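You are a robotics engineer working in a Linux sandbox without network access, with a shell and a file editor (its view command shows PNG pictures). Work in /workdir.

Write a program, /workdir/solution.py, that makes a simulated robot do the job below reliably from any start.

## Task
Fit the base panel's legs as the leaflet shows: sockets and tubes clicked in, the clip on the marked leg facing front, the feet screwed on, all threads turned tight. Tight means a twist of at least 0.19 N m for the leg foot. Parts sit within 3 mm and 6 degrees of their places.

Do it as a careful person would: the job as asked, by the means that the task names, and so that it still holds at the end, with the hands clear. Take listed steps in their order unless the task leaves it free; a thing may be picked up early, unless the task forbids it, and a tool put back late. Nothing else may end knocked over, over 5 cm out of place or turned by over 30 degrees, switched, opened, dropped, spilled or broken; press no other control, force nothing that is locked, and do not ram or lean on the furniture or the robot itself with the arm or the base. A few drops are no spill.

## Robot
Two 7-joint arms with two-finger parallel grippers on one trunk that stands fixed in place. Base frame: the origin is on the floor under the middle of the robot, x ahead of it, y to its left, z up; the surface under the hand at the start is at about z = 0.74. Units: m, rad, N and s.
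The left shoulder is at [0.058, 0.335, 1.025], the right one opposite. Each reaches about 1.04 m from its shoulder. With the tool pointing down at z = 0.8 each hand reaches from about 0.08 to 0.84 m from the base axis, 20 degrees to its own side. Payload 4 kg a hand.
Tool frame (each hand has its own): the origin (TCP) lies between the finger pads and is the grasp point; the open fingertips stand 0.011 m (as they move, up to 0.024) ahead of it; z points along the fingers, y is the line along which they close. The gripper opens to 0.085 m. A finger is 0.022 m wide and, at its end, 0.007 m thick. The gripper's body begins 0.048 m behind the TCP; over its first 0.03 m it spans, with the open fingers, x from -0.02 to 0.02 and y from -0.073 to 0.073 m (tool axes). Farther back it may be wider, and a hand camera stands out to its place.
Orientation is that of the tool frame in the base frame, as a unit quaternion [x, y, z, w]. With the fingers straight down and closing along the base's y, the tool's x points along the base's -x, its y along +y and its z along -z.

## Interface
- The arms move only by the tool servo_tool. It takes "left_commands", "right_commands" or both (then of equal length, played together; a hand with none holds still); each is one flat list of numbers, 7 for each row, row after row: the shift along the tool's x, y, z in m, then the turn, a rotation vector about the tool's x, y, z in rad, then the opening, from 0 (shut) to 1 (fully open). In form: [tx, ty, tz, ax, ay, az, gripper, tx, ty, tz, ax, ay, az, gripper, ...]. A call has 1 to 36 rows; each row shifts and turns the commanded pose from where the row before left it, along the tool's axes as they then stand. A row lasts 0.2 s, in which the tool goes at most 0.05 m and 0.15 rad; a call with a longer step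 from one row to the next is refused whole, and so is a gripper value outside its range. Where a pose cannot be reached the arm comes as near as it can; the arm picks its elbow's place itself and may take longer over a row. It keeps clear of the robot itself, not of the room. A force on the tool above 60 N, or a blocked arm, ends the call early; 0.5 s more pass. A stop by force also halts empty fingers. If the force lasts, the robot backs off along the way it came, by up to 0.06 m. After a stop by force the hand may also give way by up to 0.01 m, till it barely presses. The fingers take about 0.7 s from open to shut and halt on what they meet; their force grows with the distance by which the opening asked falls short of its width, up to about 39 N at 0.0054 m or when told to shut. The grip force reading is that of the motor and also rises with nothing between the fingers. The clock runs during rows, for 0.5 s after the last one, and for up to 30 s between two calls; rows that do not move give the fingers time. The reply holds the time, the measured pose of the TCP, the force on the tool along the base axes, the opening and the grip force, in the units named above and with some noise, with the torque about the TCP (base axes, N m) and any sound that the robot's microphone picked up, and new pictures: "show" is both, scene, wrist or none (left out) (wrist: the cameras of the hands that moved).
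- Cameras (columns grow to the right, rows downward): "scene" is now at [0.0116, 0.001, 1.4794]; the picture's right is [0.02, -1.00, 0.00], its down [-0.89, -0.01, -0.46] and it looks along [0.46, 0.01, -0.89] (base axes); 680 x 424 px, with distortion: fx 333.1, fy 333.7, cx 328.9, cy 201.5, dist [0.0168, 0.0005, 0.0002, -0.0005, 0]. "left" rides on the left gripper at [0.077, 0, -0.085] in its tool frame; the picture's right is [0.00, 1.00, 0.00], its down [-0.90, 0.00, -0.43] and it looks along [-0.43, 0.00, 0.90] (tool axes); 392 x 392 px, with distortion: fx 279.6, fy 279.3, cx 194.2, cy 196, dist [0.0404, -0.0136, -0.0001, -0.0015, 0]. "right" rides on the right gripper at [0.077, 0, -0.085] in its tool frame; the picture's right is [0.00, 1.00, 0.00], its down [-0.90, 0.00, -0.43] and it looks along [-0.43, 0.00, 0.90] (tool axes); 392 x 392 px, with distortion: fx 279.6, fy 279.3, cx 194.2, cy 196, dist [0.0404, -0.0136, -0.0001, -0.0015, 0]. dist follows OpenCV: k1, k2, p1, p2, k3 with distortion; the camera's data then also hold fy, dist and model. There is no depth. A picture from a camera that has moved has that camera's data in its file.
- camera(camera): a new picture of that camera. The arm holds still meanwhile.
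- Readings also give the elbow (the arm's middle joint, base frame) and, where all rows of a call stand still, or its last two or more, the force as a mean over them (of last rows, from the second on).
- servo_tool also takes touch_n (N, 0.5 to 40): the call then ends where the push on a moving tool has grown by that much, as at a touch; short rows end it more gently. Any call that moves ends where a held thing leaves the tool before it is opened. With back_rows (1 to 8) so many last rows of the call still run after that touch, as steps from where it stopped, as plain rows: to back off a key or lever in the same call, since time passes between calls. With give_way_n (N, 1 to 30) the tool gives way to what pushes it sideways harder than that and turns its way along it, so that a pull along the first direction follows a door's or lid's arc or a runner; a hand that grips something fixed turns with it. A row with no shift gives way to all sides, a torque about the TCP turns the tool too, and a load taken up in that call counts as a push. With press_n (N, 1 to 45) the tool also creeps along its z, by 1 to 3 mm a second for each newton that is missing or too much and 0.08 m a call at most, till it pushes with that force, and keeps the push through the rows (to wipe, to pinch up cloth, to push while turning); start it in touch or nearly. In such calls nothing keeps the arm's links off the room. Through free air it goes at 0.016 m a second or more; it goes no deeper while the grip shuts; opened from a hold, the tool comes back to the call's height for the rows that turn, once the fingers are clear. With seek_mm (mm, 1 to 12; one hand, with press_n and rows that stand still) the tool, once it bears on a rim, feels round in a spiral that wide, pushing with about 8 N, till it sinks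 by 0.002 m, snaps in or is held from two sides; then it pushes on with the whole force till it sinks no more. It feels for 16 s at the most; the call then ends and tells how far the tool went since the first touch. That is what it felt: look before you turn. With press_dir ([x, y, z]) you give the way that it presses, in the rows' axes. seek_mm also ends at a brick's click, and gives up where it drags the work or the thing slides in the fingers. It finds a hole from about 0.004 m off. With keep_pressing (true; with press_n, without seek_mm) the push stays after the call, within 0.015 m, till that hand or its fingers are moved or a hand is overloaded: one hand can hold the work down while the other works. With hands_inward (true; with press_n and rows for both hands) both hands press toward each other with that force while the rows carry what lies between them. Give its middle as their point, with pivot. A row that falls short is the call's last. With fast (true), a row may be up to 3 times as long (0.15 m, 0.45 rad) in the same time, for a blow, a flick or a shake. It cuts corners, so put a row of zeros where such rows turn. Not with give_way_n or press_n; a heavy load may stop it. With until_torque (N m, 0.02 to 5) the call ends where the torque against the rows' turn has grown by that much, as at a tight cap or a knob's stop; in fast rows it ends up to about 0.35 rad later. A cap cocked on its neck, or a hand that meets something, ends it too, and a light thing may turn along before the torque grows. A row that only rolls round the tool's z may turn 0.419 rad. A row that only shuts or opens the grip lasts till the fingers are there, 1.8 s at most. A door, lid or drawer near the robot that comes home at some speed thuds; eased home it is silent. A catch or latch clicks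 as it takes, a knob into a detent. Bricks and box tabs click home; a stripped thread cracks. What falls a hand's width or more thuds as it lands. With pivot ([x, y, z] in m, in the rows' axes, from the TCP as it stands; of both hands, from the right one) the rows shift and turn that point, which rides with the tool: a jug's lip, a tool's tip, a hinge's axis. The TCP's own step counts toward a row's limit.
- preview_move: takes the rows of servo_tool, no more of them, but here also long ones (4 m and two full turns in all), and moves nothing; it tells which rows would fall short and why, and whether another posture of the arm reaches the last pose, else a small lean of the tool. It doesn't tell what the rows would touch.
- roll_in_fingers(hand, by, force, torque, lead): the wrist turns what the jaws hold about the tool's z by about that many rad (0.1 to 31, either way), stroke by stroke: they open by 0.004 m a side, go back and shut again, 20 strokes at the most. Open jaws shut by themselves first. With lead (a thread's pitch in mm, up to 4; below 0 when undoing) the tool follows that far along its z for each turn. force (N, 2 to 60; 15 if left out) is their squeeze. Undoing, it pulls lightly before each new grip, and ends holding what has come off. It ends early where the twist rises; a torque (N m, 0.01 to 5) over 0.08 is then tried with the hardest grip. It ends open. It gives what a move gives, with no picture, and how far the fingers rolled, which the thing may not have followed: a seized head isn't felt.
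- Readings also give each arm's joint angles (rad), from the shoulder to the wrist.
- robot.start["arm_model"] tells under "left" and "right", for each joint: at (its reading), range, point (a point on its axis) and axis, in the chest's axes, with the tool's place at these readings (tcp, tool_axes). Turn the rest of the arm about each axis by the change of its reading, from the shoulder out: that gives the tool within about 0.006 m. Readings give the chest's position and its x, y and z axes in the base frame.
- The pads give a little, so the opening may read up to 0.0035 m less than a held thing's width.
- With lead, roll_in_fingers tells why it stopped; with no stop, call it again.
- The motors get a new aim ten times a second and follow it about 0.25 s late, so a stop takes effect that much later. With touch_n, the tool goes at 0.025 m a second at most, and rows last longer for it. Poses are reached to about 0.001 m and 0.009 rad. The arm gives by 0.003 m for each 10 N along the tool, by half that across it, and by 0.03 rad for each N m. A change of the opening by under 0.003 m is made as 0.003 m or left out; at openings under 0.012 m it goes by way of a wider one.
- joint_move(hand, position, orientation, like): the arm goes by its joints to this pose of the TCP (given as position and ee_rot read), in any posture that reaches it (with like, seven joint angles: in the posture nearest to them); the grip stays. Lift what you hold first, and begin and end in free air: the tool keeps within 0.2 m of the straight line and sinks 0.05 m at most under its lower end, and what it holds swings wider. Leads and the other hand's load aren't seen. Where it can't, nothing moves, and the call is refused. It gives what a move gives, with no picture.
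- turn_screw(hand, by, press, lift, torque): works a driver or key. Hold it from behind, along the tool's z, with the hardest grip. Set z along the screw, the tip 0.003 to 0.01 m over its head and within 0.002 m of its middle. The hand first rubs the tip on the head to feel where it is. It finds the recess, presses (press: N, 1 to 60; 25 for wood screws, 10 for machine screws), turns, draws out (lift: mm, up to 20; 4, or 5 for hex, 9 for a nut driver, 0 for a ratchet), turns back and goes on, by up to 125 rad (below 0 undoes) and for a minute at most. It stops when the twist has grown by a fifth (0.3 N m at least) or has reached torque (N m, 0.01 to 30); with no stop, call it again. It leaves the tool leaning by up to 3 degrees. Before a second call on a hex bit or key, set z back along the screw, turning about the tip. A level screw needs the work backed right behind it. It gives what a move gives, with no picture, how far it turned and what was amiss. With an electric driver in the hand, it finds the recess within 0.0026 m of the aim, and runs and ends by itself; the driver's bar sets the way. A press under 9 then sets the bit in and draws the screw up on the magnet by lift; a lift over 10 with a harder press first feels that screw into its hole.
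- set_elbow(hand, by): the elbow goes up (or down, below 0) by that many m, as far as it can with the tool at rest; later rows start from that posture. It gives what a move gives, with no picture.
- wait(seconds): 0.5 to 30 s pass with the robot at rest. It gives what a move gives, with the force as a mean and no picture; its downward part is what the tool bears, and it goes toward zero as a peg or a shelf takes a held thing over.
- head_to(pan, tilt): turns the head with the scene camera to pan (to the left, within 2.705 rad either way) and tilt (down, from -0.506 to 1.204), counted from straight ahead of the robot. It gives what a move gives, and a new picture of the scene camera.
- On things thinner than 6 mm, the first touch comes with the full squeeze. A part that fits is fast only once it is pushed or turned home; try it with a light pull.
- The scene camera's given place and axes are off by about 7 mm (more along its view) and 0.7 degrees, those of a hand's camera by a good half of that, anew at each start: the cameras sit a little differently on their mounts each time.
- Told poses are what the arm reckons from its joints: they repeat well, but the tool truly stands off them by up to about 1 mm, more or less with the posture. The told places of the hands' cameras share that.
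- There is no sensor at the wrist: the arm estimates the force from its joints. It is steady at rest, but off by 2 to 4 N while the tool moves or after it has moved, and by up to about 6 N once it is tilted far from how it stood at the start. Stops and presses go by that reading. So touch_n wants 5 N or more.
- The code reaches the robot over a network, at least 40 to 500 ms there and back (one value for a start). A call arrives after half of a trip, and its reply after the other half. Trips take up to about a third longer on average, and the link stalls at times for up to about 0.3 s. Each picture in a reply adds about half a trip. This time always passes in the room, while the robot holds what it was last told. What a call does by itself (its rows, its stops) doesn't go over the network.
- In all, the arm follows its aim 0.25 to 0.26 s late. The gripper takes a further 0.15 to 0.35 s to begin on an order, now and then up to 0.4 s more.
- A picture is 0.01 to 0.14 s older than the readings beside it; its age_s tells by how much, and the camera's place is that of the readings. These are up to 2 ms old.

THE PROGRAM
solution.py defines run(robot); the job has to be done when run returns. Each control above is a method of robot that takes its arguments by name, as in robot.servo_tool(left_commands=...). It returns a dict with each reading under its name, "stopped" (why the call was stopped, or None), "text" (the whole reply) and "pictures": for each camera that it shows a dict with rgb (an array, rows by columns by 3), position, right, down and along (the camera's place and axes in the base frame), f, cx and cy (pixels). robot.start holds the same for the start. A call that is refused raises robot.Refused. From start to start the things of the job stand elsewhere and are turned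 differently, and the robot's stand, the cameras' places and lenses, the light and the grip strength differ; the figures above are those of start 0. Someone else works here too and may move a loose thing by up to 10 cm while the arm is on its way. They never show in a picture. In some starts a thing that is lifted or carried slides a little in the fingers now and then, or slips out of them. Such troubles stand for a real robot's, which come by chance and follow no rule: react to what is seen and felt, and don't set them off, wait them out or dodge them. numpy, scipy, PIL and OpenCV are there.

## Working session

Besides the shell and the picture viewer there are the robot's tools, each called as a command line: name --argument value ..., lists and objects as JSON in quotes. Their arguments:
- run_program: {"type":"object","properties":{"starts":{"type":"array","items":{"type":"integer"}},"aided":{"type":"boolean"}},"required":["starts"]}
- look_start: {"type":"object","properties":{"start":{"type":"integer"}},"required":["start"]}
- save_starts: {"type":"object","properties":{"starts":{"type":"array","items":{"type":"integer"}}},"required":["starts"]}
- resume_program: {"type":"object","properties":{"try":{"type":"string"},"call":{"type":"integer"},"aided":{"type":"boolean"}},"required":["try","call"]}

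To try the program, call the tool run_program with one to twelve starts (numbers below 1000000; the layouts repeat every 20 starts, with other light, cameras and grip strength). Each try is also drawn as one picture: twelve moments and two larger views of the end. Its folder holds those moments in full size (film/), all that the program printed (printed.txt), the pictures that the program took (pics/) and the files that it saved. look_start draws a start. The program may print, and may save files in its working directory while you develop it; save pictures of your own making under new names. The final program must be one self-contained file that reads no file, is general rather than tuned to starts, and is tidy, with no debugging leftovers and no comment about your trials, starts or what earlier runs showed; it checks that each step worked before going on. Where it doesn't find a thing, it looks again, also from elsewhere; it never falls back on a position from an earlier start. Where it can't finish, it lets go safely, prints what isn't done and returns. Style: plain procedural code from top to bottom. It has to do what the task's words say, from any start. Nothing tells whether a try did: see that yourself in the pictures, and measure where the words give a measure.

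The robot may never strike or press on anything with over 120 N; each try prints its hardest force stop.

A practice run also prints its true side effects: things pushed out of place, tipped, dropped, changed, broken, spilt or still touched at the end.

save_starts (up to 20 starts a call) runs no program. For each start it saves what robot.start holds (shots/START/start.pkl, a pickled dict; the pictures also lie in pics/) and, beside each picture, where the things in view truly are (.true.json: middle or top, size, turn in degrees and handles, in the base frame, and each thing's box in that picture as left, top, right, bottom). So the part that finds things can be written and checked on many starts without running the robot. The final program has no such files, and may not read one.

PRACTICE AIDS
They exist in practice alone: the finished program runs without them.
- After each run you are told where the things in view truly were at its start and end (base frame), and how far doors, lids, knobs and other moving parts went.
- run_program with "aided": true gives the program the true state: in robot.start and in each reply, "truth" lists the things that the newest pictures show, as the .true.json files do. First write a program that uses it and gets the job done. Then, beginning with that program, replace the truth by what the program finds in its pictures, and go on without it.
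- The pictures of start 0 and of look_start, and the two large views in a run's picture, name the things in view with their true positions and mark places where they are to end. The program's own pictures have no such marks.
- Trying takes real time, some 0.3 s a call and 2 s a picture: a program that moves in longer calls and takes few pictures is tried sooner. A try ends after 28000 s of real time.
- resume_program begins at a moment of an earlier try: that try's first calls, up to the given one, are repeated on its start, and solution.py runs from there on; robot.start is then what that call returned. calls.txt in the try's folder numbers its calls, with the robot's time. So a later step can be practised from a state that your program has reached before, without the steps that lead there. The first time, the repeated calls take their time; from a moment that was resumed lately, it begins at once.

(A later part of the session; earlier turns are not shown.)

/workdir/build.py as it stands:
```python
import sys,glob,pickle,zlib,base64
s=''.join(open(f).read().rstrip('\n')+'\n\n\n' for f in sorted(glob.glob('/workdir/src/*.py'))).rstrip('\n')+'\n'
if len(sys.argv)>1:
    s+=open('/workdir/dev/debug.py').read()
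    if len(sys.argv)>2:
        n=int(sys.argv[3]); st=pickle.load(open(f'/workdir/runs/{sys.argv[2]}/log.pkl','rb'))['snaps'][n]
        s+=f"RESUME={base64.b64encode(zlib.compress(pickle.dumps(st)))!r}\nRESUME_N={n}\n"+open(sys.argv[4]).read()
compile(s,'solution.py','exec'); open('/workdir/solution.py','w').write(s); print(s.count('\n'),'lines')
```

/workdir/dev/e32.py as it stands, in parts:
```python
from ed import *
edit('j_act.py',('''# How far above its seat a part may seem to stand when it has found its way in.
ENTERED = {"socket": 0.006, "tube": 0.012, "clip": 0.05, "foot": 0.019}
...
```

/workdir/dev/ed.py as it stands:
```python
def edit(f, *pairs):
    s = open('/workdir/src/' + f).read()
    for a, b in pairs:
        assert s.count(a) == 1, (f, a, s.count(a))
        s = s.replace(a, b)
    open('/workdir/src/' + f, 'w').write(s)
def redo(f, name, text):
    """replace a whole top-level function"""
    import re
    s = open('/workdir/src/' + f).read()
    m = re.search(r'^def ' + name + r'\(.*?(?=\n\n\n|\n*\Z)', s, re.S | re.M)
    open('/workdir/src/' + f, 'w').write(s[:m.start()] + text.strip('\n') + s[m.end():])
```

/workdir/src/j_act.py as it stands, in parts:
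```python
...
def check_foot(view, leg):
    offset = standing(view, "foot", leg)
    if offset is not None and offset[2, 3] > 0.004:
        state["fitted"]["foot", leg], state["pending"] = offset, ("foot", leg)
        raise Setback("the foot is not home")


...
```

run_program --starts '[60,61,62,63,64,65,66,67,68,71,72,73]' --aided true

```text
start 60: the program ran to its end; ended at 1574 s after 579 calls; force stops 0; side effects: none; picture: runs/035_start60/film.png
truly, at the start (base frame, m): unit base panel middle [0.384, 0.072, 0.749], turned -86.0 degrees; leg clip middle [0.534, 0.505, 0.751], turned -115.0 degrees; leg socket middle [0.301, 0.47, 0.761], turned -115.0 degrees; leg tube middle [0.549, 0.351, 0.79], turned -97.0 degrees; leg foot middle [0.302, -0.178, 0.767], turned -90.0 degrees; leg socket middle [0.266, 0.393, 0.761], turned -115.0 degrees; leg tube middle [0.49, -0.204, 0.756], turned -145.0 degrees; leg foot middle [0.37, -0.377, 0.764], turned -56.0 degrees; leg socket middle [0.379, 0.434, 0.761], turned -115.0 degrees; leg tube middle [0.503, 0.415, 0.756], turned 176.0 degrees; leg foot middle [0.245, -0.331, 0.764], turned -104.0 degrees; leg socket middle [0.343, 0.357, 0.761], turned -115.0 degrees; leg tube middle [0.485, -0.347, 0.756], turned 102.0 degrees; leg foot middle [0.387, -0.263, 0.767], turned -90.0 degrees; foot board middle [0.345, -0.22, 0.752], turned -90.0 degrees; leaflet middle [0.68, 0.058, 0.873], turned -96.0 degrees
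truly, at the end (base frame, m): unit base panel middle [0.386, 0.071, 0.749], turned -86.0 degrees; leg clip middle [0.277, 0.198, 0.797], turned -86.0 degrees; leg socket middle [0.306, -0.07, 0.767], turned 94.0 degrees; leg tube middle [0.286, 0.199, 0.813], turned 102.0 degrees; leg foot middle [0.306, -0.07, 0.865], turned -115.0 degrees; leg socket middle [0.286, 0.199, 0.767], turned 94.0 degrees; leg tube middle [0.306, -0.07, 0.813], turned -95.0 degrees; leg foot middle [0.486, -0.057, 0.865], turned -100.0 degrees; leg socket middle [0.465, 0.213, 0.767], turned -86.0 degrees; leg tube middle [0.465, 0.213, 0.813], turned 67.0 degrees; leg foot middle [0.465, 0.213, 0.865], turned -176.0 degrees; leg socket middle [0.486, -0.057, 0.767], turned -86.0 degrees; leg tube middle [0.486, -0.057, 0.813], turned 61.0 degrees; leg foot middle [0.286, 0.199, 0.865], turned -77.0 degrees; socket board middle [0.322, 0.413, 0.746], turned -115.0 degrees
All sockets, tubes, the clip and the feet are fitted.
fitted 13 t 1573.7 calls 579

start 61: the program ran to its end; ended at 1353 s after 506 calls; force stops 0; side effects: none; picture: runs/035_start61/film.png
truly, at the start (base frame, m): unit base panel middle [0.464, 0.072, 0.749], turned -86.0 degrees; leg clip middle [0.515, 0.351, 0.751], turned 90.0 degrees; leg socket middle [0.323, 0.438, 0.761], turned -81.0 degrees; leg tube middle [0.617, 0.309, 0.79], turned -117.0 degrees; leg foot middle [0.278, -0.216, 0.759], turned 88.0 degrees; leg socket middle [0.336, 0.354, 0.761], turned -81.0 degrees; leg tube middle [0.561, -0.216, 0.79], turned -100.0 degrees; leg foot middle [0.679, -0.276, 0.764], turned -77.0 degrees; leg socket middle [0.407, 0.451, 0.761], turned -81.0 degrees; leg tube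 middle [0.638, 0.378, 0.756], turned -15.0 degrees; leg foot middle [0.457, -0.355, 0.764], turned -31.0 degrees; leg socket middle [0.42, 0.367, 0.761], turned -81.0 degrees; leg tube middle [0.605, -0.302, 0.756], turned 31.0 degrees; leg foot middle [0.306, -0.375, 0.764], turned 12.0 degrees; socket board middle [0.371, 0.403, 0.746], turned -81.0 degrees; foot board middle [0.395, -0.22, 0.752], turned -90.0 degrees
truly, at the end (base frame, m): unit base panel middle [0.465, 0.072, 0.749], turned -86.0 degrees; leg clip middle [0.357, 0.2, 0.797], turned -86.0 degrees; leg socket middle [0.384, -0.068, 0.767], turned -87.0 degrees; leg tube middle [0.546, 0.213, 0.813], turned 13.0 degrees; leg foot middle [0.563, -0.057, 0.865], turned 147.0 degrees; leg socket middle [0.546, 0.213, 0.767], turned 94.0 degrees; leg tube middle [0.384, -0.068, 0.813], turned 23.0 degrees; leg foot middle [0.384, -0.068, 0.865], turned -41.0 degrees; leg socket middle [0.366, 0.201, 0.767], turned -86.0 degrees; leg tube middle [0.563, -0.057, 0.813], turned 125.0 degrees; leg foot middle [0.366, 0.201, 0.865], turned 93.0 degrees; leg socket middle [0.563, -0.057, 0.767], turned -86.0 degrees; leg tube middle [0.366, 0.201, 0.813], turned -57.0 degrees; leg foot middle [0.546, 0.213, 0.865], turned -157.0 degrees; socket board middle [0.371, 0.403, 0.746], turned -81.0 degrees
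All sockets, tubes, the clip and the feet are fitted.
fitted 13 t 1352.8 calls 506

start 62: the program ran to its end; ended at 1585 s after 609 calls; force stops 0; side effects: none; picture: runs/035_start62/film.png
truly, at the start (base frame, m): unit base panel middle [0.426, 0.036, 0.749], turned -93.0 degrees; leg clip middle [0.555, 0.45, 0.751], turned -58.0 degrees; leg socket middle [0.273, 0.371, 0.761], turned -73.0 degrees; leg tube middle [0.576, 0.291, 0.79], turned -81.0 degrees; leg foot middle [0.263, -0.222, 0.767], turned -91.0 degrees; leg socket middle [0.298, 0.29, 0.761], turned -73.0 degrees; leg tube middle [0.502, -0.251, 0.79], turned -78.0 degrees; leg foot middle [0.299, -0.428, 0.764], turned -88.0 degrees; leg socket middle [0.354, 0.396, 0.761], turned -73.0 degrees; leg tube middle [0.46, 0.33, 0.756], turned 89.0 degrees; leg foot middle [0.348, -0.223, 0.767], turned -91.0 degrees; leg socket middle [0.379, 0.314, 0.761], turned -73.0 degrees; leg tube middle [0.618, -0.259, 0.756], turned -10.0 degrees; leg foot middle [0.496, -0.381, 0.764], turned -85.0 degrees; foot board middle [0.305, -0.265, 0.752], turned -91.0 degrees; leaflet middle [0.715, 0.051, 0.873], turned -88.0 degrees
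truly, at the end (base frame, m): unit base panel middle [0.428, 0.035, 0.749], turned -93.0 degrees; leg clip middle [0.337, 0.176, 0.797], turned -94.0 degrees; leg socket middle [0.346, 0.175, 0.767], turned -93.0 degrees; leg tube middle [0.346, 0.175, 0.813], turned 115.0 degrees; leg foot middle [0.526, 0.165, 0.865], turned 127.0 degrees; leg socket middle [0.33, -0.094, 0.767], turned -93.0 degrees; leg tube middle [0.33, -0.094, 0.813], turned -170.0 degrees; leg foot middle [0.346, 0.175, 0.865], turned 28.0 degrees; leg socket middle [0.526, 0.165, 0.767], turned -93.0 degrees; leg tube middle [0.51, -0.105, 0.813], turned -137.0 degrees; leg foot middle [0.33, -0.094, 0.865], turned -10.0 degrees; leg socket middle [0.51, -0.105, 0.767], turned -93.0 degrees; leg tube middle [0.526, 0.165, 0.813], turned 119.0 degrees; leg foot middle [0.51, -0.105, 0.865], turned -124.0 degrees; socket board middle [0.326, 0.343, 0.746], turned -73.0 degrees
Setback: the tube is not where it was.
Setback: no clip is in sight and in reach.
All sockets, tubes, the clip and the feet are fitted.
fitted 13 t 1585.3 calls 609

start 63: the program ran to its end; ended at 1316 s after 491 calls; force stops 0; side effects: none; picture: runs/035_start63/film.png
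truly, at the start (base frame, m): unit base panel middle [0.365, -0.087, 0.749], turned -87.0 degrees; leg clip middle [0.582, 0.33, 0.751], turned -89.0 degrees; leg socket middle [0.279, 0.264, 0.761], turned -71.0 degrees; leg tube middle [0.484, 0.177, 0.79], turned -75.0 degrees; leg foot middle [0.388, -0.548, 0.764], turned 145.0 degrees; leg socket middle [0.307, 0.184, 0.761], turned -71.0 degrees; leg tube middle [0.59, -0.256, 0.79], turned -123.0 degrees; leg foot middle [0.486, -0.439, 0.764], turned 80.0 degrees; leg socket middle [0.359, 0.292, 0.761], turned -71.0 degrees; leg tube middle [0.488, 0.247, 0.79], turned -82.0 degrees; leg foot middle [0.388, -0.327, 0.767], turned -90.0 degrees; leg socket middle [0.387, 0.211, 0.761], turned -71.0 degrees; leg tube middle [0.558, -0.337, 0.756], turned -2.0 degrees; leg foot middle [0.388, -0.412, 0.767], turned -90.0 degrees; socket board middle [0.333, 0.238, 0.746], turned -71.0 degrees; leaflet middle [0.709, 0.025, 0.873], turned -105.0 degrees
truly, at the end (base frame, m): unit base panel middle [0.366, -0.087, 0.749], turned -87.0 degrees; leg clip middle [0.26, 0.043, 0.797], turned -85.0 degrees; leg socket middle [0.27, 0.043, 0.767], turned -87.0 degrees; leg tube middle [0.27, 0.043, 0.813], turned -128.0 degrees; leg foot middle [0.45, 0.052, 0.865], turned 85.0 degrees; leg socket middle [0.45, 0.052, 0.767], turned -87.0 degrees; leg tube middle [0.463, -0.218, 0.813], turned -179.0 degrees; leg foot middle [0.463, -0.218, 0.865], turned -87.0 degrees; leg socket middle [0.463, -0.218, 0.767], turned -87.0 degrees; leg tube middle [0.45, 0.052, 0.813], turned 41.0 degrees; leg foot middle [0.283, -0.226, 0.865], turned 77.0 degrees; leg socket middle [0.283, -0.226, 0.767], turned -87.0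 degrees; leg tube middle [0.283, -0.226, 0.813], turned 59.0 degrees; leg foot middle [0.27, 0.043, 0.865], turned 26.0 degrees; foot board middle [0.345, -0.37, 0.752], turned -90.0 degrees
All sockets, tubes, the clip and the feet are fitted.
fitted 13 t 1316.1 calls 491

start 64: the program ran to its end; ended at 1672 s after 631 calls; force stops 0; side effects: none; picture: runs/035_start64/film.png
truly, at the start (base frame, m): unit base panel middle [0.388, -0.119, 0.749], turned -88.0 degrees; leg clip middle [0.512, 0.237, 0.751], turned -113.0 degrees; leg socket middle [0.288, 0.271, 0.761], turned -91.0 degrees; leg tube middle [0.491, 0.133, 0.756], turned -137.0 degrees; leg foot middle [0.241, -0.381, 0.764], turned 8.0 degrees; leg socket middle [0.286, 0.186, 0.761], turned -91.0 degrees; leg tube middle [0.483, -0.356, 0.756], turned -23.0 degrees; leg foot middle [0.267, -0.564, 0.759], turned 87.0 degrees; leg socket middle [0.373, 0.27, 0.761], turned -91.0 degrees; leg tube middle [0.57, 0.161, 0.79], turned -98.0 degrees; leg foot middle [0.652, -0.447, 0.764], turned -128.0 degrees; leg socket middle [0.371, 0.185, 0.761], turned -91.0 degrees; leg tube middle [0.535, -0.547, 0.756], turned -155.0 degrees; leg foot middle [0.37, -0.499, 0.767], turned -95.0 degrees; leaflet middle [0.691, -0.14, 0.873], turned -101.0 degrees; socket board middle [0.33, 0.228, 0.746], turned -91.0 degrees
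truly, at the end (base frame, m): unit base panel middle [0.391, -0.12, 0.749], turned -88.0 degrees; leg clip middle [0.286, 0.011, 0.797], turned -88.0 degrees; leg socket middle [0.486, -0.252, 0.767], turned -88.0 degrees; leg tube middle [0.306, -0.259, 0.813], turned 33.0 degrees; leg foot middle [0.306, -0.259, 0.865], turned -94.0 degrees; leg socket middle [0.306, -0.259, 0.767], turned -88.0 degrees; leg tube middle [0.476, 0.018, 0.813], turned 46.0 degrees; leg foot middle [0.296, 0.011, 0.865], turned 123.0 degrees; leg socket middle [0.296, 0.011, 0.767], turned 92.0 degrees; leg tube middle [0.296, 0.011, 0.813], turned 22.0 degrees; leg foot middle [0.476, 0.018, 0.865], turned -12.0 degrees; leg socket middle [0.476, 0.018, 0.767], turned -88.0 degrees; leg tube middle [0.486, -0.252, 0.813], turned -87.0 degrees; leg foot middle [0.486, -0.252, 0.865], turned -20.0 degrees; foot board middle [0.331, -0.453, 0.752], turned -95.0 degrees
Setback: no foot is in sight and in reach.
Setback: no foot is in sight and in reach.
All sockets, tubes, the clip and the feet are fitted.
fitted 13 t 1672.2 calls 631

start 65: the program ran to its end; ended at 1567 s after 536 calls; force stops 0; side effects: none; picture: runs/035_start65/film.png
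truly, at the start (base frame, m): unit base panel middle [0.447, 0.038, 0.749], turned -86.0 degrees; leg clip middle [0.552, 0.445, 0.751], turned -69.0 degrees; leg socket middle [0.35, 0.4, 0.761], turned -108.0 degrees; leg tube middle [0.604, 0.269, 0.79], turned -73.0 degrees; leg foot middle [0.428, -0.373, 0.764], turned 104.0 degrees; leg socket middle [0.325, 0.319, 0.761], turned -108.0 degrees; leg tube middle [0.599, -0.21, 0.756], turned -26.0 degrees; leg foot middle [0.298, -0.39, 0.764], turned 128.0 degrees; leg socket middle [0.431, 0.374, 0.761], turned -108.0 degrees; leg tube middle [0.579, 0.346, 0.79], turned -66.0 degrees; leg foot middle [0.4, -0.226, 0.767], turned -91.0 degrees; leg socket middle [0.406, 0.293, 0.761], turned -108.0 degrees; leg tube middle [0.542, -0.383, 0.756], turned 167.0 degrees; leg foot middle [0.606, -0.307, 0.764], turned -123.0 degrees; leaflet middle [0.775, 0.144, 0.873], turned -92.0 degrees; socket board middle [0.378, 0.347, 0.746], turned -108.0 degrees
truly, at the end (base frame, m): unit base panel middle [0.448, 0.038, 0.749], turned -86.0 degrees; leg clip middle [0.339, 0.166, 0.797], turned -87.0 degrees; leg socket middle [0.367, -0.103, 0.767], turned 94.0 degrees; leg tube middle [0.367, -0.103, 0.813], turned -165.0 degrees; leg foot middle [0.349, 0.166, 0.865], turned 19.0 degrees; leg socket middle [0.349, 0.166, 0.767], turned -86.0 degrees; leg tube middle [0.528, 0.179, 0.813], turned 63.0 degrees; leg foot middle [0.528, 0.179, 0.865], turned 94.0 degrees; leg socket middle [0.528, 0.179, 0.767], turned -86.0 degrees; leg tube middle [0.349, 0.166, 0.813], turned -59.0 degrees; leg foot middle [0.367, -0.103, 0.865], turned -17.0 degrees; leg socket middle [0.547, -0.091, 0.767], turned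 -86.0 degrees; leg tube middle [0.547, -0.091, 0.813], turned -121.0 degrees; leg foot middle [0.547, -0.091, 0.865], turned 79.0 degrees; socket board middle [0.378, 0.347, 0.746], turned -108.0 degrees
Setback: the clip is not home.
All sockets, tubes, the clip and the feet are fitted.
fitted 13 t 1566.8 calls 536

start 66: the program ran to its end; ended at 1557 s after 527 calls; force stops 0; side effects: none; picture: runs/035_start66/film.png
truly, at the start (base frame, m): unit base panel middle [0.47, 0.045, 0.749], turned -86.0 degrees; leg clip middle [0.569, 0.464, 0.751], turned -65.0 degrees; leg socket middle [0.299, 0.379, 0.761], turned -92.0 degrees; leg tube middle [0.55, 0.296, 0.79], turned -105.0 degrees; leg foot middle [0.292, -0.297, 0.764], turned -95.0 degrees; leg socket middle [0.296, 0.294, 0.761], turned -92.0 degrees; leg tube middle [0.517, -0.181, 0.79], turned -78.0 degrees; leg foot middle [0.372, -0.412, 0.764], turned 50.0 degrees; leg socket middle [0.384, 0.376, 0.761], turned -92.0 degrees; leg tube middle [0.465, 0.271, 0.79], turned -98.0 degrees; leg foot middle [0.659, -0.229, 0.764], turned -39.0 degrees; leg socket middle [0.381, 0.292, 0.761], turned -92.0 degrees; leg tube middle [0.534, -0.306, 0.756], turned 173.0 degrees; leg foot middle [0.473, -0.382, 0.764], turned -175.0 degrees; foot board middle [0.385, -0.25, 0.752], turned -86.0 degrees; socket board middle [0.34, 0.335, 0.746], turned -92.0 degrees
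truly, at the end (base frame, m): unit base panel middle [0.471, 0.044, 0.749], turned -86.0 degrees; leg clip middle [0.363, 0.172, 0.797], turned -87.0 degrees; leg socket middle [0.372, 0.172, 0.767], turned -86.0 degrees; leg tube middle [0.57, -0.085, 0.813], turned -165.0 degrees; leg foot middle [0.552, 0.185, 0.865], turned 155.0 degrees; leg socket middle [0.391, -0.097, 0.767], turned -86.0 degrees; leg tube middle [0.391, -0.097, 0.813], turned 51.0 degrees; leg foot middle [0.391, -0.097, 0.865], turned -107.0 degrees; leg socket middle [0.552, 0.185, 0.767], turned 94.0 degrees; leg tube middle [0.552, 0.185, 0.813], turned 25.0 degrees; leg foot middle [0.372, 0.172, 0.865], turned 79.0 degrees; leg socket middle [0.57, -0.085, 0.767], turned -86.0 degrees; leg tube middle [0.372, 0.172, 0.813], turned 88.0 degrees; leg foot middle [0.57, -0.085, 0.865], turned 147.0 degrees; socket board middle [0.34, 0.335, 0.746], turned -92.0 degrees
Setback: the foot is not where it was.
All sockets, tubes, the clip and the feet are fitted.
fitted 13 t 1557.3 calls 527

start 67: the program ran to its end; ended at 1496 s after 510 calls; force stops 0; side effects: none; picture: runs/035_start67/film.png
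truly, at the start (base frame, m): unit base panel middle [0.486, 0.04, 0.749], turned -88.0 degrees; leg clip middle [0.57, 0.458, 0.751], turned -48.0 degrees; leg socket middle [0.317, 0.39, 0.761], turned -76.0 degrees; leg tube middle [0.613, 0.304, 0.79], turned -59.0 degrees; leg foot middle [0.455, -0.425, 0.764], turned 57.0 degrees; leg socket middle [0.337, 0.308, 0.761], turned -76.0 degrees; leg tube middle [0.605, -0.197, 0.79], turned -73.0 degrees; leg foot middle [0.318, -0.364, 0.759], turned -11.0 degrees; leg socket middle [0.399, 0.41, 0.761], turned -76.0 degrees; leg tube middle [0.622, 0.37, 0.79], turned -99.0 degrees; leg foot middle [0.494, -0.205, 0.759], turned -95.0 degrees; leg socket middle [0.419, 0.328, 0.761], turned -76.0 degrees; leg tube middle [0.691, -0.346, 0.756], turned -12.0 degrees; leg foot middle [0.545, -0.305, 0.764], turned -44.0 degrees; foot board middle [0.376, -0.253, 0.752], turned -90.0 degrees; socket board middle [0.368, 0.359, 0.746], turned -76.0 degrees
truly, at the end (base frame, m): unit base panel middle [0.486, 0.041, 0.749], turned -88.0 degrees; leg clip middle [0.382, 0.172, 0.797], turned -88.0 degrees; leg socket middle [0.392, 0.172, 0.767], turned 92.0 degrees; leg tube middle [0.392, 0.172, 0.813], turned 1.0 degrees; leg foot middle [0.401, -0.097, 0.865], turned -5.0 degrees; leg socket middle [0.572, 0.179, 0.767], turned 92.0 degrees; leg tube middle [0.581, -0.091, 0.813], turned -128.0 degrees; leg foot middle [0.392, 0.172, 0.865], turned 117.0 degrees; leg socket middle [0.401, -0.097, 0.767], turned -88.0 degrees; leg tube middle [0.572, 0.179, 0.813], turned 20.0 degrees; leg foot middle [0.581, -0.091, 0.865], turned 12.0 degrees; leg socket middle [0.581, -0.091, 0.767], turned -88.0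 degrees; leg tube middle [0.401, -0.097, 0.813], turned -88.0 degrees; leg foot middle [0.572, 0.179, 0.865], turned 77.0 degrees; socket board middle [0.368, 0.359, 0.746], turned -76.0 degrees
All sockets, tubes, the clip and the feet are fitted.
fitted 13 t 1495.6 calls 510

start 68: the program ran to its end; ended at 1706 s after 581 calls; force stops 0; side effects: none; picture: runs/035_start68/film.png
truly, at the start (base frame, m): unit base panel middle [0.499, 0.061, 0.749], turned 177.0 degrees; leg clip middle [0.7, 0.393, 0.751], turned -73.0 degrees; leg socket middle [0.333, 0.396, 0.761], turned -87.0 degrees; leg tube middle [0.672, 0.278, 0.79], turned -74.0 degrees; leg foot middle [0.455, -0.156, 0.764], turned 93.0 degrees; leg socket middle [0.337, 0.311, 0.761], turned -87.0 degrees; leg tube middle [0.633, -0.215, 0.756], turned -157.0 degrees; leg foot middle [0.403, -0.312, 0.767], turned -90.0 degrees; leg socket middle [0.418, 0.4, 0.761], turned -87.0 degrees; leg tube middle [0.609, 0.305, 0.756], turned 78.0 degrees; leg foot middle [0.611, -0.382, 0.764], turned -6.0 degrees; leg socket middle [0.422, 0.315, 0.761], turned -87.0 degrees; leg tube middle [0.6, -0.288, 0.79], turned -101.0 degrees; leg foot middle [0.51, -0.444, 0.764], turned 144.0 degrees; foot board middle [0.445, -0.27, 0.752], turned -90.0 degrees; socket board middle [0.378, 0.355, 0.746], turned -87.0 degrees
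truly, at the end (base frame, m): unit base panel middle [0.5, 0.06, 0.749], turned 177.0 degrees; leg clip middle [0.64, 0.152, 0.797], turned 178.0 degrees; leg socket middle [0.37, 0.158, 0.767], turned -3.0 degrees; leg tube middle [0.36, -0.022, 0.813], turned 118.0 degrees; leg foot middle [0.36, -0.022, 0.865], turned 116.0 degrees; leg socket middle [0.639, 0.143, 0.767], turned -3.0 degrees; leg tube middle [0.37, 0.158, 0.813], turned 123.0 degrees; leg foot middle [0.639, 0.143, 0.865], turned -4.0 degrees; leg socket middle [0.36, -0.022, 0.767], turned 177.0 degrees; leg tube middle [0.639, 0.143, 0.813], turned 107.0 degrees; leg foot middle [0.37, 0.158, 0.865], turned 27.0 degrees; leg socket middle [0.63, -0.037, 0.767], turned 177.0 degrees; leg tube middle [0.63, -0.037, 0.813], turned 167.0 degrees; leg foot middle [0.63, -0.037, 0.865], turned 19.0 degrees; socket board middle [0.378, 0.355, 0.746], turned -87.0 degrees
Setback: no clip is in sight and in reach.
Setback: the clip is not home.
All sockets, tubes, the clip and the feet are fitted.
fitted 13 t 1706.3 calls 581

start 71: the program ran to its end; ended at 1548 s after 581 calls; force stops 0; side effects: none; picture: runs/035_start71/film.png
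truly, at the start (base frame, m): unit base panel middle [0.401, -0.006, 0.749], turned -86.0 degrees; leg clip middle [0.496, 0.397, 0.751], turned -89.0 degrees; leg socket middle [0.282, 0.329, 0.761], turned -83.0 degrees; leg tube middle [0.454, 0.263, 0.79], turned -94.0 degrees; leg foot middle [0.355, -0.439, 0.764], turned 0.0 degrees; leg socket middle [0.293, 0.244, 0.761], turned -83.0 degrees; leg tube middle [0.5, -0.232, 0.756], turned -3.0 degrees; leg foot middle [0.228, -0.323, 0.764], turned -88.0 degrees; leg socket middle [0.366, 0.339, 0.761], turned -83.0 degrees; leg tube middle [0.517, 0.252, 0.79], turned -74.0 degrees; leg foot middle [0.657, -0.308, 0.764], turned -163.0 degrees; leg socket middle [0.377, 0.255, 0.761], turned -83.0 degrees; leg tube middle [0.485, -0.318, 0.756], turned 19.0 degrees; leg foot middle [0.47, -0.449, 0.764], turned -28.0 degrees; foot board middle [0.328, -0.314, 0.752], turned -90.0 degrees; socket board middle [0.329, 0.292, 0.746], turned -83.0 degrees
truly, at the end (base frame, m): unit base panel middle [0.396, -0.002, 0.749], turned -87.0 degrees; leg clip middle [0.29, 0.128, 0.797], turned -88.0 degrees; leg socket middle [0.299, 0.128, 0.767], turned -87.0 degrees; leg tube middle [0.299, 0.128, 0.813], turned 33.0 degrees; leg foot middle [0.492, -0.133, 0.865], turned -27.0 degrees; leg socket middle [0.479, 0.137, 0.767], turned 93.0 degrees; leg tube middle [0.492, -0.133, 0.813], turned 126.0 degrees; leg foot middle [0.299, 0.128, 0.865], turned 115.0 degrees; leg socket middle [0.312, -0.141, 0.767], turned -87.0 degrees; leg tube middle [0.312, -0.141, 0.813], turned 48.0 degrees; leg foot middle [0.479, 0.137, 0.865], turned -37.0 degrees; leg socket middle [0.492, -0.133, 0.767], turned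 93.0 degrees; leg tube middle [0.479, 0.137, 0.813], turned 163.0 degrees; leg foot middle [0.312, -0.141, 0.865], turned 36.0 degrees
Setback: the fingers have met something on their way to the tube.
All sockets, tubes, the clip and the feet are fitted.
fitted 13 t 1547.9 calls 581

start 72: the program ran to its end; ended at 1609 s after 623 calls; force stops 0; side effects: none; picture: runs/035_start72/film.png
truly, at the start (base frame, m): unit base panel middle [0.349, 0.085, 0.749], turned -91.0 degrees; leg clip middle [0.461, 0.506, 0.751], turned -108.0 degrees; leg socket middle [0.28, 0.406, 0.761], turned -89.0 degrees; leg tube middle [0.494, 0.324, 0.756], turned -12.0 degrees; leg foot middle [0.612, -0.205, 0.764], turned -48.0 degrees; leg socket middle [0.282, 0.321, 0.761], turned -89.0 degrees; leg tube middle [0.47, -0.216, 0.756], turned 100.0 degrees; leg foot middle [0.292, -0.368, 0.764], turned 144.0 degrees; leg socket middle [0.365, 0.407, 0.761], turned -89.0 degrees; leg tube middle [0.482, 0.413, 0.756], turned -147.0 degrees; leg foot middle [0.392, -0.386, 0.764], turned 159.0 degrees; leg socket middle [0.367, 0.322, 0.761], turned -89.0 degrees; leg tube middle [0.531, -0.355, 0.756], turned 145.0 degrees; leg foot middle [0.372, -0.248, 0.767], turned -90.0 degrees; leaflet middle [0.738, 0.153, 0.873], turned -108.0 degrees; socket board middle [0.324, 0.364, 0.746], turned -89.0 degrees
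truly, at the end (base frame, m): unit base panel middle [0.35, 0.085, 0.749], turned -91.0 degrees; leg clip middle [0.254, 0.223, 0.797], turned -91.0 degrees; leg socket middle [0.443, 0.217, 0.767], turned -91.0 degrees; leg tube middle [0.257, -0.048, 0.813], turned 38.0 degrees; leg foot middle [0.263, 0.222, 0.865], turned 74.0 degrees; leg socket middle [0.263, 0.222, 0.767], turned -91.0 degrees; leg tube middle [0.263, 0.222, 0.813], turned 52.0 degrees; leg foot middle [0.443, 0.217, 0.865], turned 112.0 degrees; leg socket middle [0.257, -0.048, 0.767], turned -92.0 degrees; leg tube middle [0.443, 0.217, 0.813], turned 0.0 degrees; leg foot middle [0.437, -0.052, 0.865], turned 118.0 degrees; leg socket middle [0.437, -0.052, 0.767], turned -91.0 degrees; leg tube middle [0.437, -0.052, 0.813], turned 38.0 degrees; leg foot middle [0.257, -0.048, 0.865], turned 111.0 degrees; socket board middle [0.323, 0.364, 0.746], turned -89.0 degrees
Setback: the clip is not home.
All sockets, tubes, the clip and the feet are fitted.
fitted 13 t 1609.0 calls 623

start 73: the program ran to its end; ended at 1827 s after 671 calls; force stops 0; side effects: none; picture: runs/035_start73/film.png
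truly, at the start (base frame, m): unit base panel middle [0.427, 0.028, 0.749], turned -91.0 degrees; leg clip middle [0.595, 0.447, 0.751], turned -111.0 degrees; leg socket middle [0.326, 0.386, 0.761], turned -97.0 degrees; leg tube middle [0.511, 0.259, 0.79], turned -92.0 degrees; leg foot middle [0.303, -0.247, 0.765], turned 111.0 degrees; leg socket middle [0.316, 0.302, 0.761], turned -97.0 degrees; leg tube middle [0.585, -0.214, 0.756], turned 154.0 degrees; leg foot middle [0.348, -0.425, 0.764], turned -161.0 degrees; leg socket middle [0.411, 0.376, 0.761], turned -97.0 degrees; leg tube middle [0.518, 0.322, 0.756], turned 179.0 degrees; leg foot middle [0.437, -0.227, 0.767], turned -90.0 degrees; leg socket middle [0.401, 0.292, 0.761], turned -97.0 degrees; leg tube middle [0.544, -0.312, 0.79], turned -86.0 degrees; leg foot middle [0.448, -0.362, 0.765], turned 47.0 degrees; leaflet middle [0.72, 0.126, 0.873], turned -95.0 degrees; socket board middle [0.364, 0.339, 0.746], turned -97.0 degrees
truly, at the end (base frame, m): unit base panel middle [0.425, 0.027, 0.749], turned -91.0 degrees; leg clip middle [0.327, 0.164, 0.797], turned -89.0 degrees; leg socket middle [0.334, -0.107, 0.767], turned -91.0 degrees; leg tube middle [0.517, 0.161, 0.813], turned 24.0 degrees; leg foot middle [0.517, 0.161, 0.865], turned 35.0 degrees; leg socket middle [0.337, 0.163, 0.767], turned -91.0 degrees; leg tube middle [0.337, 0.163, 0.813], turned 54.0 degrees; leg foot middle [0.337, 0.163, 0.865], turned -45.0 degrees; leg socket middle [0.517, 0.161, 0.767], turned -91.0 degrees; leg tube middle [0.334, -0.107, 0.813], turned -129.0 degrees; leg foot middle [0.514, -0.109, 0.865], turned 65.0 degrees; leg socket middle [0.514, -0.109, 0.767], turned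 -91.0 degrees; leg tube middle [0.514, -0.109, 0.813], turned -175.0 degrees; leg foot middle [0.334, -0.107, 0.865], turned -98.0 degrees; socket board middle [0.364, 0.339, 0.746], turned -97.0 degrees
Setback: the socket has slipped out of the fingers.
Setback: the socket has slipped out of the fingers.
Setback: no foot is in sight and in reach.
All sockets, tubes, the clip and the feet are fitted.
fitted 13 t 1827.2 calls 671
```

```bash
cd /workdir && ls runs | tail -3 && for s in 71 73 62 68 64 66; do echo "== $s"; grep -n "!!" runs/035_start$s/trace.txt | cut -c1-140; done; n=$(grep -n "met something" runs/035_start71/trace.txt | head -1 | cut -d: -f1); sed -n "$((n-8)),$((n+12))p" runs/035_start71/trace.txt | cut -c1-230
```

```text
035_start71
035_start72
035_start73
== 71
105: 172  373.4 !! close_on the fingers have met something on their way to the tube
106: 172  373.4 !! take the fingers have met something on their way to the tube
107: 172  373.4 !! fit_next the fingers have met something on their way to the tube
== 73
56:  96  204.8 !! play the socket has slipped out of the fingers
57:  96  204.8 !! go the socket has slipped out of the fingers
58:  96  204.8 !! hover the socket has slipped out of the fingers
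59:  96  204.8 !! set_in the socket has slipped out of the fingers
60:  96  204.8 !! fit_next the socket has slipped out of the fingers
73: 123  277.4 !! play the socket has slipped out of the fingers
74: 123  277.4 !! go the socket has slipped out of the fingers
75: 123  277.4 !! hover the socket has slipped out of the fingers
76: 123  277.4 !! set_in the socket has slipped out of the fingers
77: 123  277.4 !! fit_next the socket has slipped out of the fingers
423: 588 1564.5 !! fit_next no foot is in sight and in reach
== 62
164: 223  483.6 !! locate the tube is not where it was
165: 223  483.6 !! take the tube is not where it was
166: 223  483.6 !! fit_next the tube is not where it was
245: 312  690.4 !! fit_next no clip is in sight and in reach
== 68
189: 275  713.6 !! fit_next no clip is in sight and in reach
222: 320  848.4 !! make_fast the clip is not home
== 64
304: 400  937.5 !! fit_next no foot is in sight and in reach
433: 544 1398.9 !! fit_next no foot is in sight and in reach
== 66
225: 290  707.4 !! locate the foot is not where it was
226: 290  707.4 !! take the foot is not where it was
227: 290  707.4 !! fit_next the foot is not where it was
 153  319.1    put_down/slide {'touch_n': 6} p [ 0.4684 -0.0426  0.7872] F [-0.2  0.5  1.1] M [-0.12 -0.11 -0.01] w 0.0328 j7 0.85 ["stopped in row 7 (right hand): the force on the tool changed by as much as was asked; the command
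 155  321.7 ===== tube loose tttcfffft cpu 38
 164  347.6 examine tube [ 0.46  -0.03   0.774] [('tube', np.float64(0.89), 'err [1.4 0.2 0.4] tilt 89.8/90')] true (array([ 0.455, -0.031,  0.775]), 90)
 164  347.6 take right [ 0.4564 -0.0308  0.7754] tilt 90 leg 0 cost 2.9
 166  359.1 locate 1 merit 0.95 err [ 2.9 -0.1  0.9] tilt 90.3/90 n 9
 167  367.2 go calls 1 q [-0.489  1.445 -1.281  1.457  0.279  1.084  1.621] model [0.55 0.69 1.24 2.37]
 168  367.2 locate 2 merit 0.94 err [ 1.9 -0.4 -0.1] tilt 90.5/90 n 9
 172  373.4    close_on/slide {'touch_n': 8} p [ 0.4716 -0.0559  0.7899] F [2.4 0.8 2.8] M [-0.26  0.1   0.26] w 0.0472 j7 1.676 ["stopped in row 7 (right hand): the force on the tool changed by as much as was asked; the commanded
 172  373.4 !! close_on the fingers have met something on their way to the tube
 172  373.4 !! take the fingers have met something on their way to the tube
 172  373.4 !! fit_next the fingers have met something on their way to the tube
 172  373.4 back_off
 173  374.8 survey
 176  381.7 standing tube 0 scene None true z 0.79 yaw 12.0
 176  381.7 standing tube 1 scene None true z 0.775 yaw -64.0
 176  381.7 standing tube 2 scene None true z 0.79 yaw -8.0
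 176  381.7 standing tube 3 scene None true z 0.775 yaw -64.0
 176  381.7 surveyed tube [([0.455, 0.262, 0.789], np.float64(0.94), 0), ([0.455, -0.032, 0.775], np.float64(0.93), 91), ([0.517, 0.251, 0.791], np.float64(0.92), 0), ([0.578, -0.419, 0.79], np.float64(0.92), 0)] true [([0.454, 0.
 176  381.7 ===== tube loose ttttcffff cpu 53
 176  381.7 take right [ 0.4552 -0.0316  0.7747] tilt 91 leg 0 cost 3.4
 179  398.6 locate 1 merit 0.95 err [-0.5 -0.8 -0.3] tilt 90.4/90 n 9
```

```bash
cd /workdir && for n in $(grep -n "!! \(take\|set_in\|bring\|play\|go\|close_on\|fit_next\|make_fast\|click\)" runs/035_start73/trace.txt | grep slipped | cut -d: -f1 | awk 'NR==1||$1>p+6{print} {p=$1}'); do sed -n "$((n-9)),$((n+2))p" runs/035_start73/trace.txt | cut -c1-260; echo; done; for r in runs/035_start*; do echo $r $(grep "feels_tight True" $r/trace.txt | awk '{print $8-$6}' | tr '\n' ' '); done
```

```text
  84  183.8 panel d [0.3 0.1] -0.1 err [-0.8 -0.6] 0.1
  84  183.8 ===== socket loose ssttttcffff cpu 22
  84  183.8 take left [0.3159 0.3014 0.7649] tilt 0 leg 0 cost 0.1
  86  189.0 locate 1 merit 0.90 err [-0.3 -0.4  1.2] tilt 0.1/0 yaw 0.2 n 11
  88  191.7 locate 2 merit 0.94 err [-0.2 -0.4  1.3] tilt 0.4/0 yaw 0.3 n 11
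  92  198.5    close_on/slide {'touch_n': 8} p [0.3157 0.3015 0.7817] F [-0.5  3.4  0. ] M [-0.42 -0.13  0.  ] w 0.0565 j7 0.824 []
  93  200.5 grip slant 0 lean 0 w 0.042 f 38.1 [-0.4208 -0.176  -0.0243]
  95  202.8 see_grip d [-0.3  0.4  0.4] [-0.  -0.7 -0.1] err [ 0.5 -0.1 -1. ] tilt 0.4/0 yaw 0.3
  95  202.8 set_in 0 0
  96  204.8 !! play the socket has slipped out of the fingers
  96  204.8 !! go the socket has slipped out of the fingers
  96  204.8 !! hover the socket has slipped out of the fingers

 111  249.1 surveyed socket [([0.411, 0.376, 0.764], np.float64(0.95), 1), ([0.317, 0.3, 0.774], np.float64(0.85), 0)] true [([0.317, 0.301, 0.771], 0), ([0.411, 0.376, 0.761], 0)]
 111  249.1 ===== socket loose sttttcffffs cpu 37
 111  249.1 take left [0.3172 0.3001 0.774 ] tilt 0 leg 0 cost 0.1
 113  260.5 locate 1 merit 0.85 err [-0.6 -1.3  0.1] tilt 0.1/0 yaw 90.0 n 11
 115  263.2 locate 2 merit 0.91 err [-0.4 -1.2  0.2] tilt 0.2/0 yaw 90.0 n 11
 119  269.8    close_on/slide {'touch_n': 8} p [0.3171 0.3004 0.7901] F [1.4 2.5 1.2] M [-0.22  0.17  0.11] w 0.0565 j7 -0.653 []
 120  271.8 grip slant 0 lean 0 w 0.042 f 36.8 [ 0.4779  0.5705 -0.4499]
 122  274.1 see_grip d [ 0.6 -0.2 -0.8] [ 0.1 -0.6  0.1] err [-0.1  0.5 -1.5] tilt 0.5/0 yaw 89.9
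 122  274.1 set_in 0 0
 123  277.4 !! play the socket has slipped out of the fingers
 123  277.4 !! go the socket has slipped out of the fingers
 123  277.4 !! hover the socket has slipped out of the fingers

runs/035_start60 0.83 0.77 0.78 0.89
runs/035_start61 0.76 0.81 0.76 0.71
runs/035_start62 0.78 0.79 0.8 0.74
runs/035_start63 0.86 0.94 0.82 0.72
runs/035_start64 0.71 0.81 0.85 0.74
runs/035_start65 0.75 0.88 0.96 0.77
runs/035_start66 0.73 1.13 0.81 1.03
runs/035_start67 0.82 1.22 0.96 0.83
runs/035_start68 0.97 0.71 0.99 0.79
runs/035_start71 0.82 0.71 0.81 0.77
runs/035_start72 1.01 0.94 1 0.93
runs/035_start73 0.8 0.86 0.94 0.98
```

```bash
cd /workdir && cat runs/029_*/trace.txt runs/035_*/trace.txt | grep -o "heard: [a-z ,]*" | sort | uniq -c; cp -r src src_bak4; python build.py && python dev/lint.py && sed -n '/^def see_standing/,/^# ---.*making parts fast/p;/^def turn_clip/,/^# ---.*the job/p' solution.py && grep -n -i "debug\|start [0-9]\|trial\|truth\|open(\|pickle\|TODO" solution.py
```

```text
    192 heard: snap
2007 lines
[]
unused ['run']
def see_standing(kind, leg, view=None):
    """The offset from its seat in which the part stands on this leg, in this view or else in views from its sides.

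    A part that is gone counts as loose again.
    """
    offset = None if view is None else standing(view, kind, leg)
    for x, y, _ in LEGS[leg] * [(-1, 0, 0), (0, -1, 0), (1, 0, 0)]:  # the first two have the panel behind the part
        middle, bearing = apply(seat(kind, leg), [MIDDLE[kind]])[0], heading(state["panel"]) + np.arctan2(y, x)
        for view in looks_at([(middle, bearing, 35)] if offset is None else []):
            track_panel(view)
            offset = standing(view, kind, leg)
    if offset is None:
        del state["fitted"][kind, leg]
        state["pending"] = None
        raise Setback(f"the {kind} is not on its leg")
    return offset


def grip_standing(kind, leg):
    """Takes hold of the part that stands on this leg; of any but the clip with the fingers straight down."""
    part = dict(kind=kind, pose=seat(kind, leg) @ state["fitted"][kind, leg])
    others = [other for other in known_parts() if (other["kind"], other.get("leg")) != (kind, leg)]
    options = [grasp for grasp in grasps(part, SIDE, others)
               if kind == "clip" or (grasp["fits"] and slant(grasp["tool"]) < 0.02)]
    if not options:
        raise Setback(f"the {kind} can't be gripped on its leg")
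    for grasp in options:
        grasp["cost"] += (grasp["hand"] != state["hand"]) + 0.05 * apart(state["aim"], grasp["tool"])[1]
        grasp["cost"] += min(fittings(kind, leg, grasp)[1].min(), 8) if kind == "clip" else 0
    grasp = min(options, key=lambda grasp: grasp["cost"])
    use_hand(grasp["hand"])
    go(shift(z=APPROACH) @ grasp["tool"])
    view = look()
    home = see_seat(view, kind, leg)
    offset = see_standing(kind, leg, view)
    if kind == "clip" or abs(offset - state["fitted"][kind, leg])[2, 3] > 0.003:
        state["fitted"][kind, leg] = offset
    if kind == "tube" and way_round(view, dict(part, pose=home @ offset)) < 0:
        del state["fitted"][kind, leg]
        state["pending"] = None
        lay_aside(dict(part, pose=turned_over(part)))
        raise Setback("the tube stood upside down in its socket")
    close_on(kind, dict(grasp, tool=home @ state["fitted"][kind, leg] @ inv(grasp["grip"])))


# ---------------------------------------------------------------- making parts fast
def turn_clip(leg):
    """Turns the held clip about its leg toward the front and takes it down, as far as the hand is free to go."""
    held, offset = state["held"], state["fitted"]["clip", leg]
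    shares = np.linspace(0, 1, 3 + int(abs(heading(offset)) / 0.05 + abs(offset[2, 3]) / 0.002))
    steps = frame(pos=-np.outer(shares * offset[2, 3], UP)) @ spin(-shares * heading(offset))
    tools = state["aim"] @ held["grip"] @ steps @ inv(held["grip"])
    things = obstacles([part for part in known_parts() if part.get("leg") != leg])[2:]
    free = np.isfinite(placing_costs(state["hand"], tools, held["width"], APPROACH, things))
    play(tools[np.logical_and.accumulate(free)], touch_n=7)


def check_clip(tolerance):
    """Looks whether the clip, which sits loosely on its leg, is down on its socket and faces the front."""
    leg = state["marked"]
    state["pending"] = ("clip", leg)
    use_hand("left" if seat("clip", leg)[1, 3] > 0 else "right")
    offset = state["fitted"]["clip", leg] = see_standing("clip", leg)
    if offset[2, 3] > 0.005 or abs(heading(offset)) > tolerance:
        raise Setback("the clip is not home")
    state["pending"] = None


def check_foot(view, leg):
    offset = standing(view, "foot", leg)
    if offset is not None and offset[2, 3] > 0.004:
        state["fitted"]["foot", leg], state["pending"] = offset, ("foot", leg)
        raise Setback("the foot is not home")


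def make_fast(kind, leg):
    """Brings the part that stands on this leg home, lets go of it and looks at the result."""
    askew = {"clip": np.inf, "foot": 0.05}.get(kind, 0.25)
    if state["held"] and slant(state["aim"]) > askew and not state["clicked"]:
        let_go()
        lift(APPROACH)
    if not state["held"]:
        grip_standing(kind, leg)
    if kind == "foot":
        screw_home(leg)
    elif kind == "clip":
        turn_clip(leg)
    else:
        click_home()
    state["fitted"][kind, leg] = np.eye(4)
    state.update(pending=(kind, leg) if kind == "clip" else None, clicked=False)
    let_go()
    lift(APPROACH + 0.02)
    if kind == "clip":
        check_clip(0.045)
        return
    view = look()
    track_panel(view)
    if kind == "foot":
        check_foot(view, leg)


# ---------------------------------------------------------------- the job
```

View /workdir/runs/035_start68/film.png

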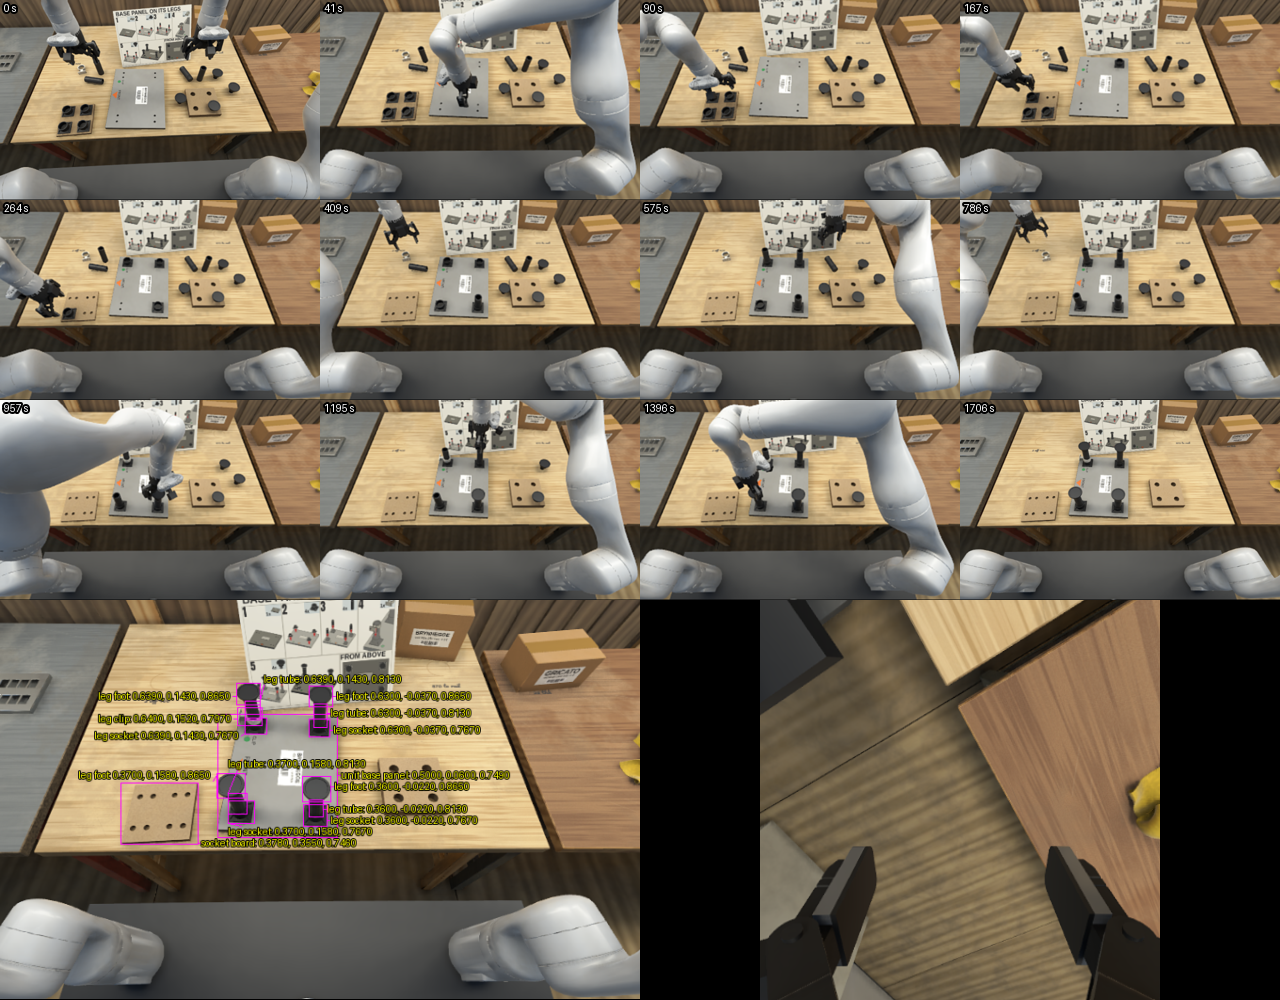

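```bash
cd /workdir/dev && python - <<'EOF'
from ed import *
edit('j_act.py',('''def check_foot(view, leg):
''','''def check_foot(view, leg):
    """Sees whether the foot that has come tight is down on its tube."""
'''))
EOF
cd .. && python build.py && python dev/lint.py && tail -22 solution.py && md5sum solution.py
```

```text
2008 lines
[]
unused ['run']
            if setbacks > 9:
                return


def run(robot):
    state.update(robot=robot, reading=dict(robot.start), chest=np.array(robot.start["chest position"]), table=0.74,
                 mounts={}, casts={}, panel=None, top=None, marked=None, furniture=[], boards=[], loose=[],
                 fitted={}, pending=None, failed=[], hand=None, held=None, opening=FULL_OPENING, clicked=False)
    for hand in SIDE:
        state["hand"] = hand
        state["aim"] = tool_pose()
        slide(shift(-0.08, 0, SAFE_HEIGHT - state["aim"][2, 3]) @ state["aim"])
        swing_to(PARKED)
    state["hand"] = None

    work()

    for step in (back_off, empty_hand, park):
        with suppress(Setback):
            step()
    missing = ", ".join(f"{undone().count(kind)} x {kind}" for kind in COUNT if kind in undone())
    print(f"Not fitted: {missing}." if missing else "All sockets, tubes, the clip and the feet are fitted.")
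b25b30dbda633f4e28843e9e052cab37  solution.py
```

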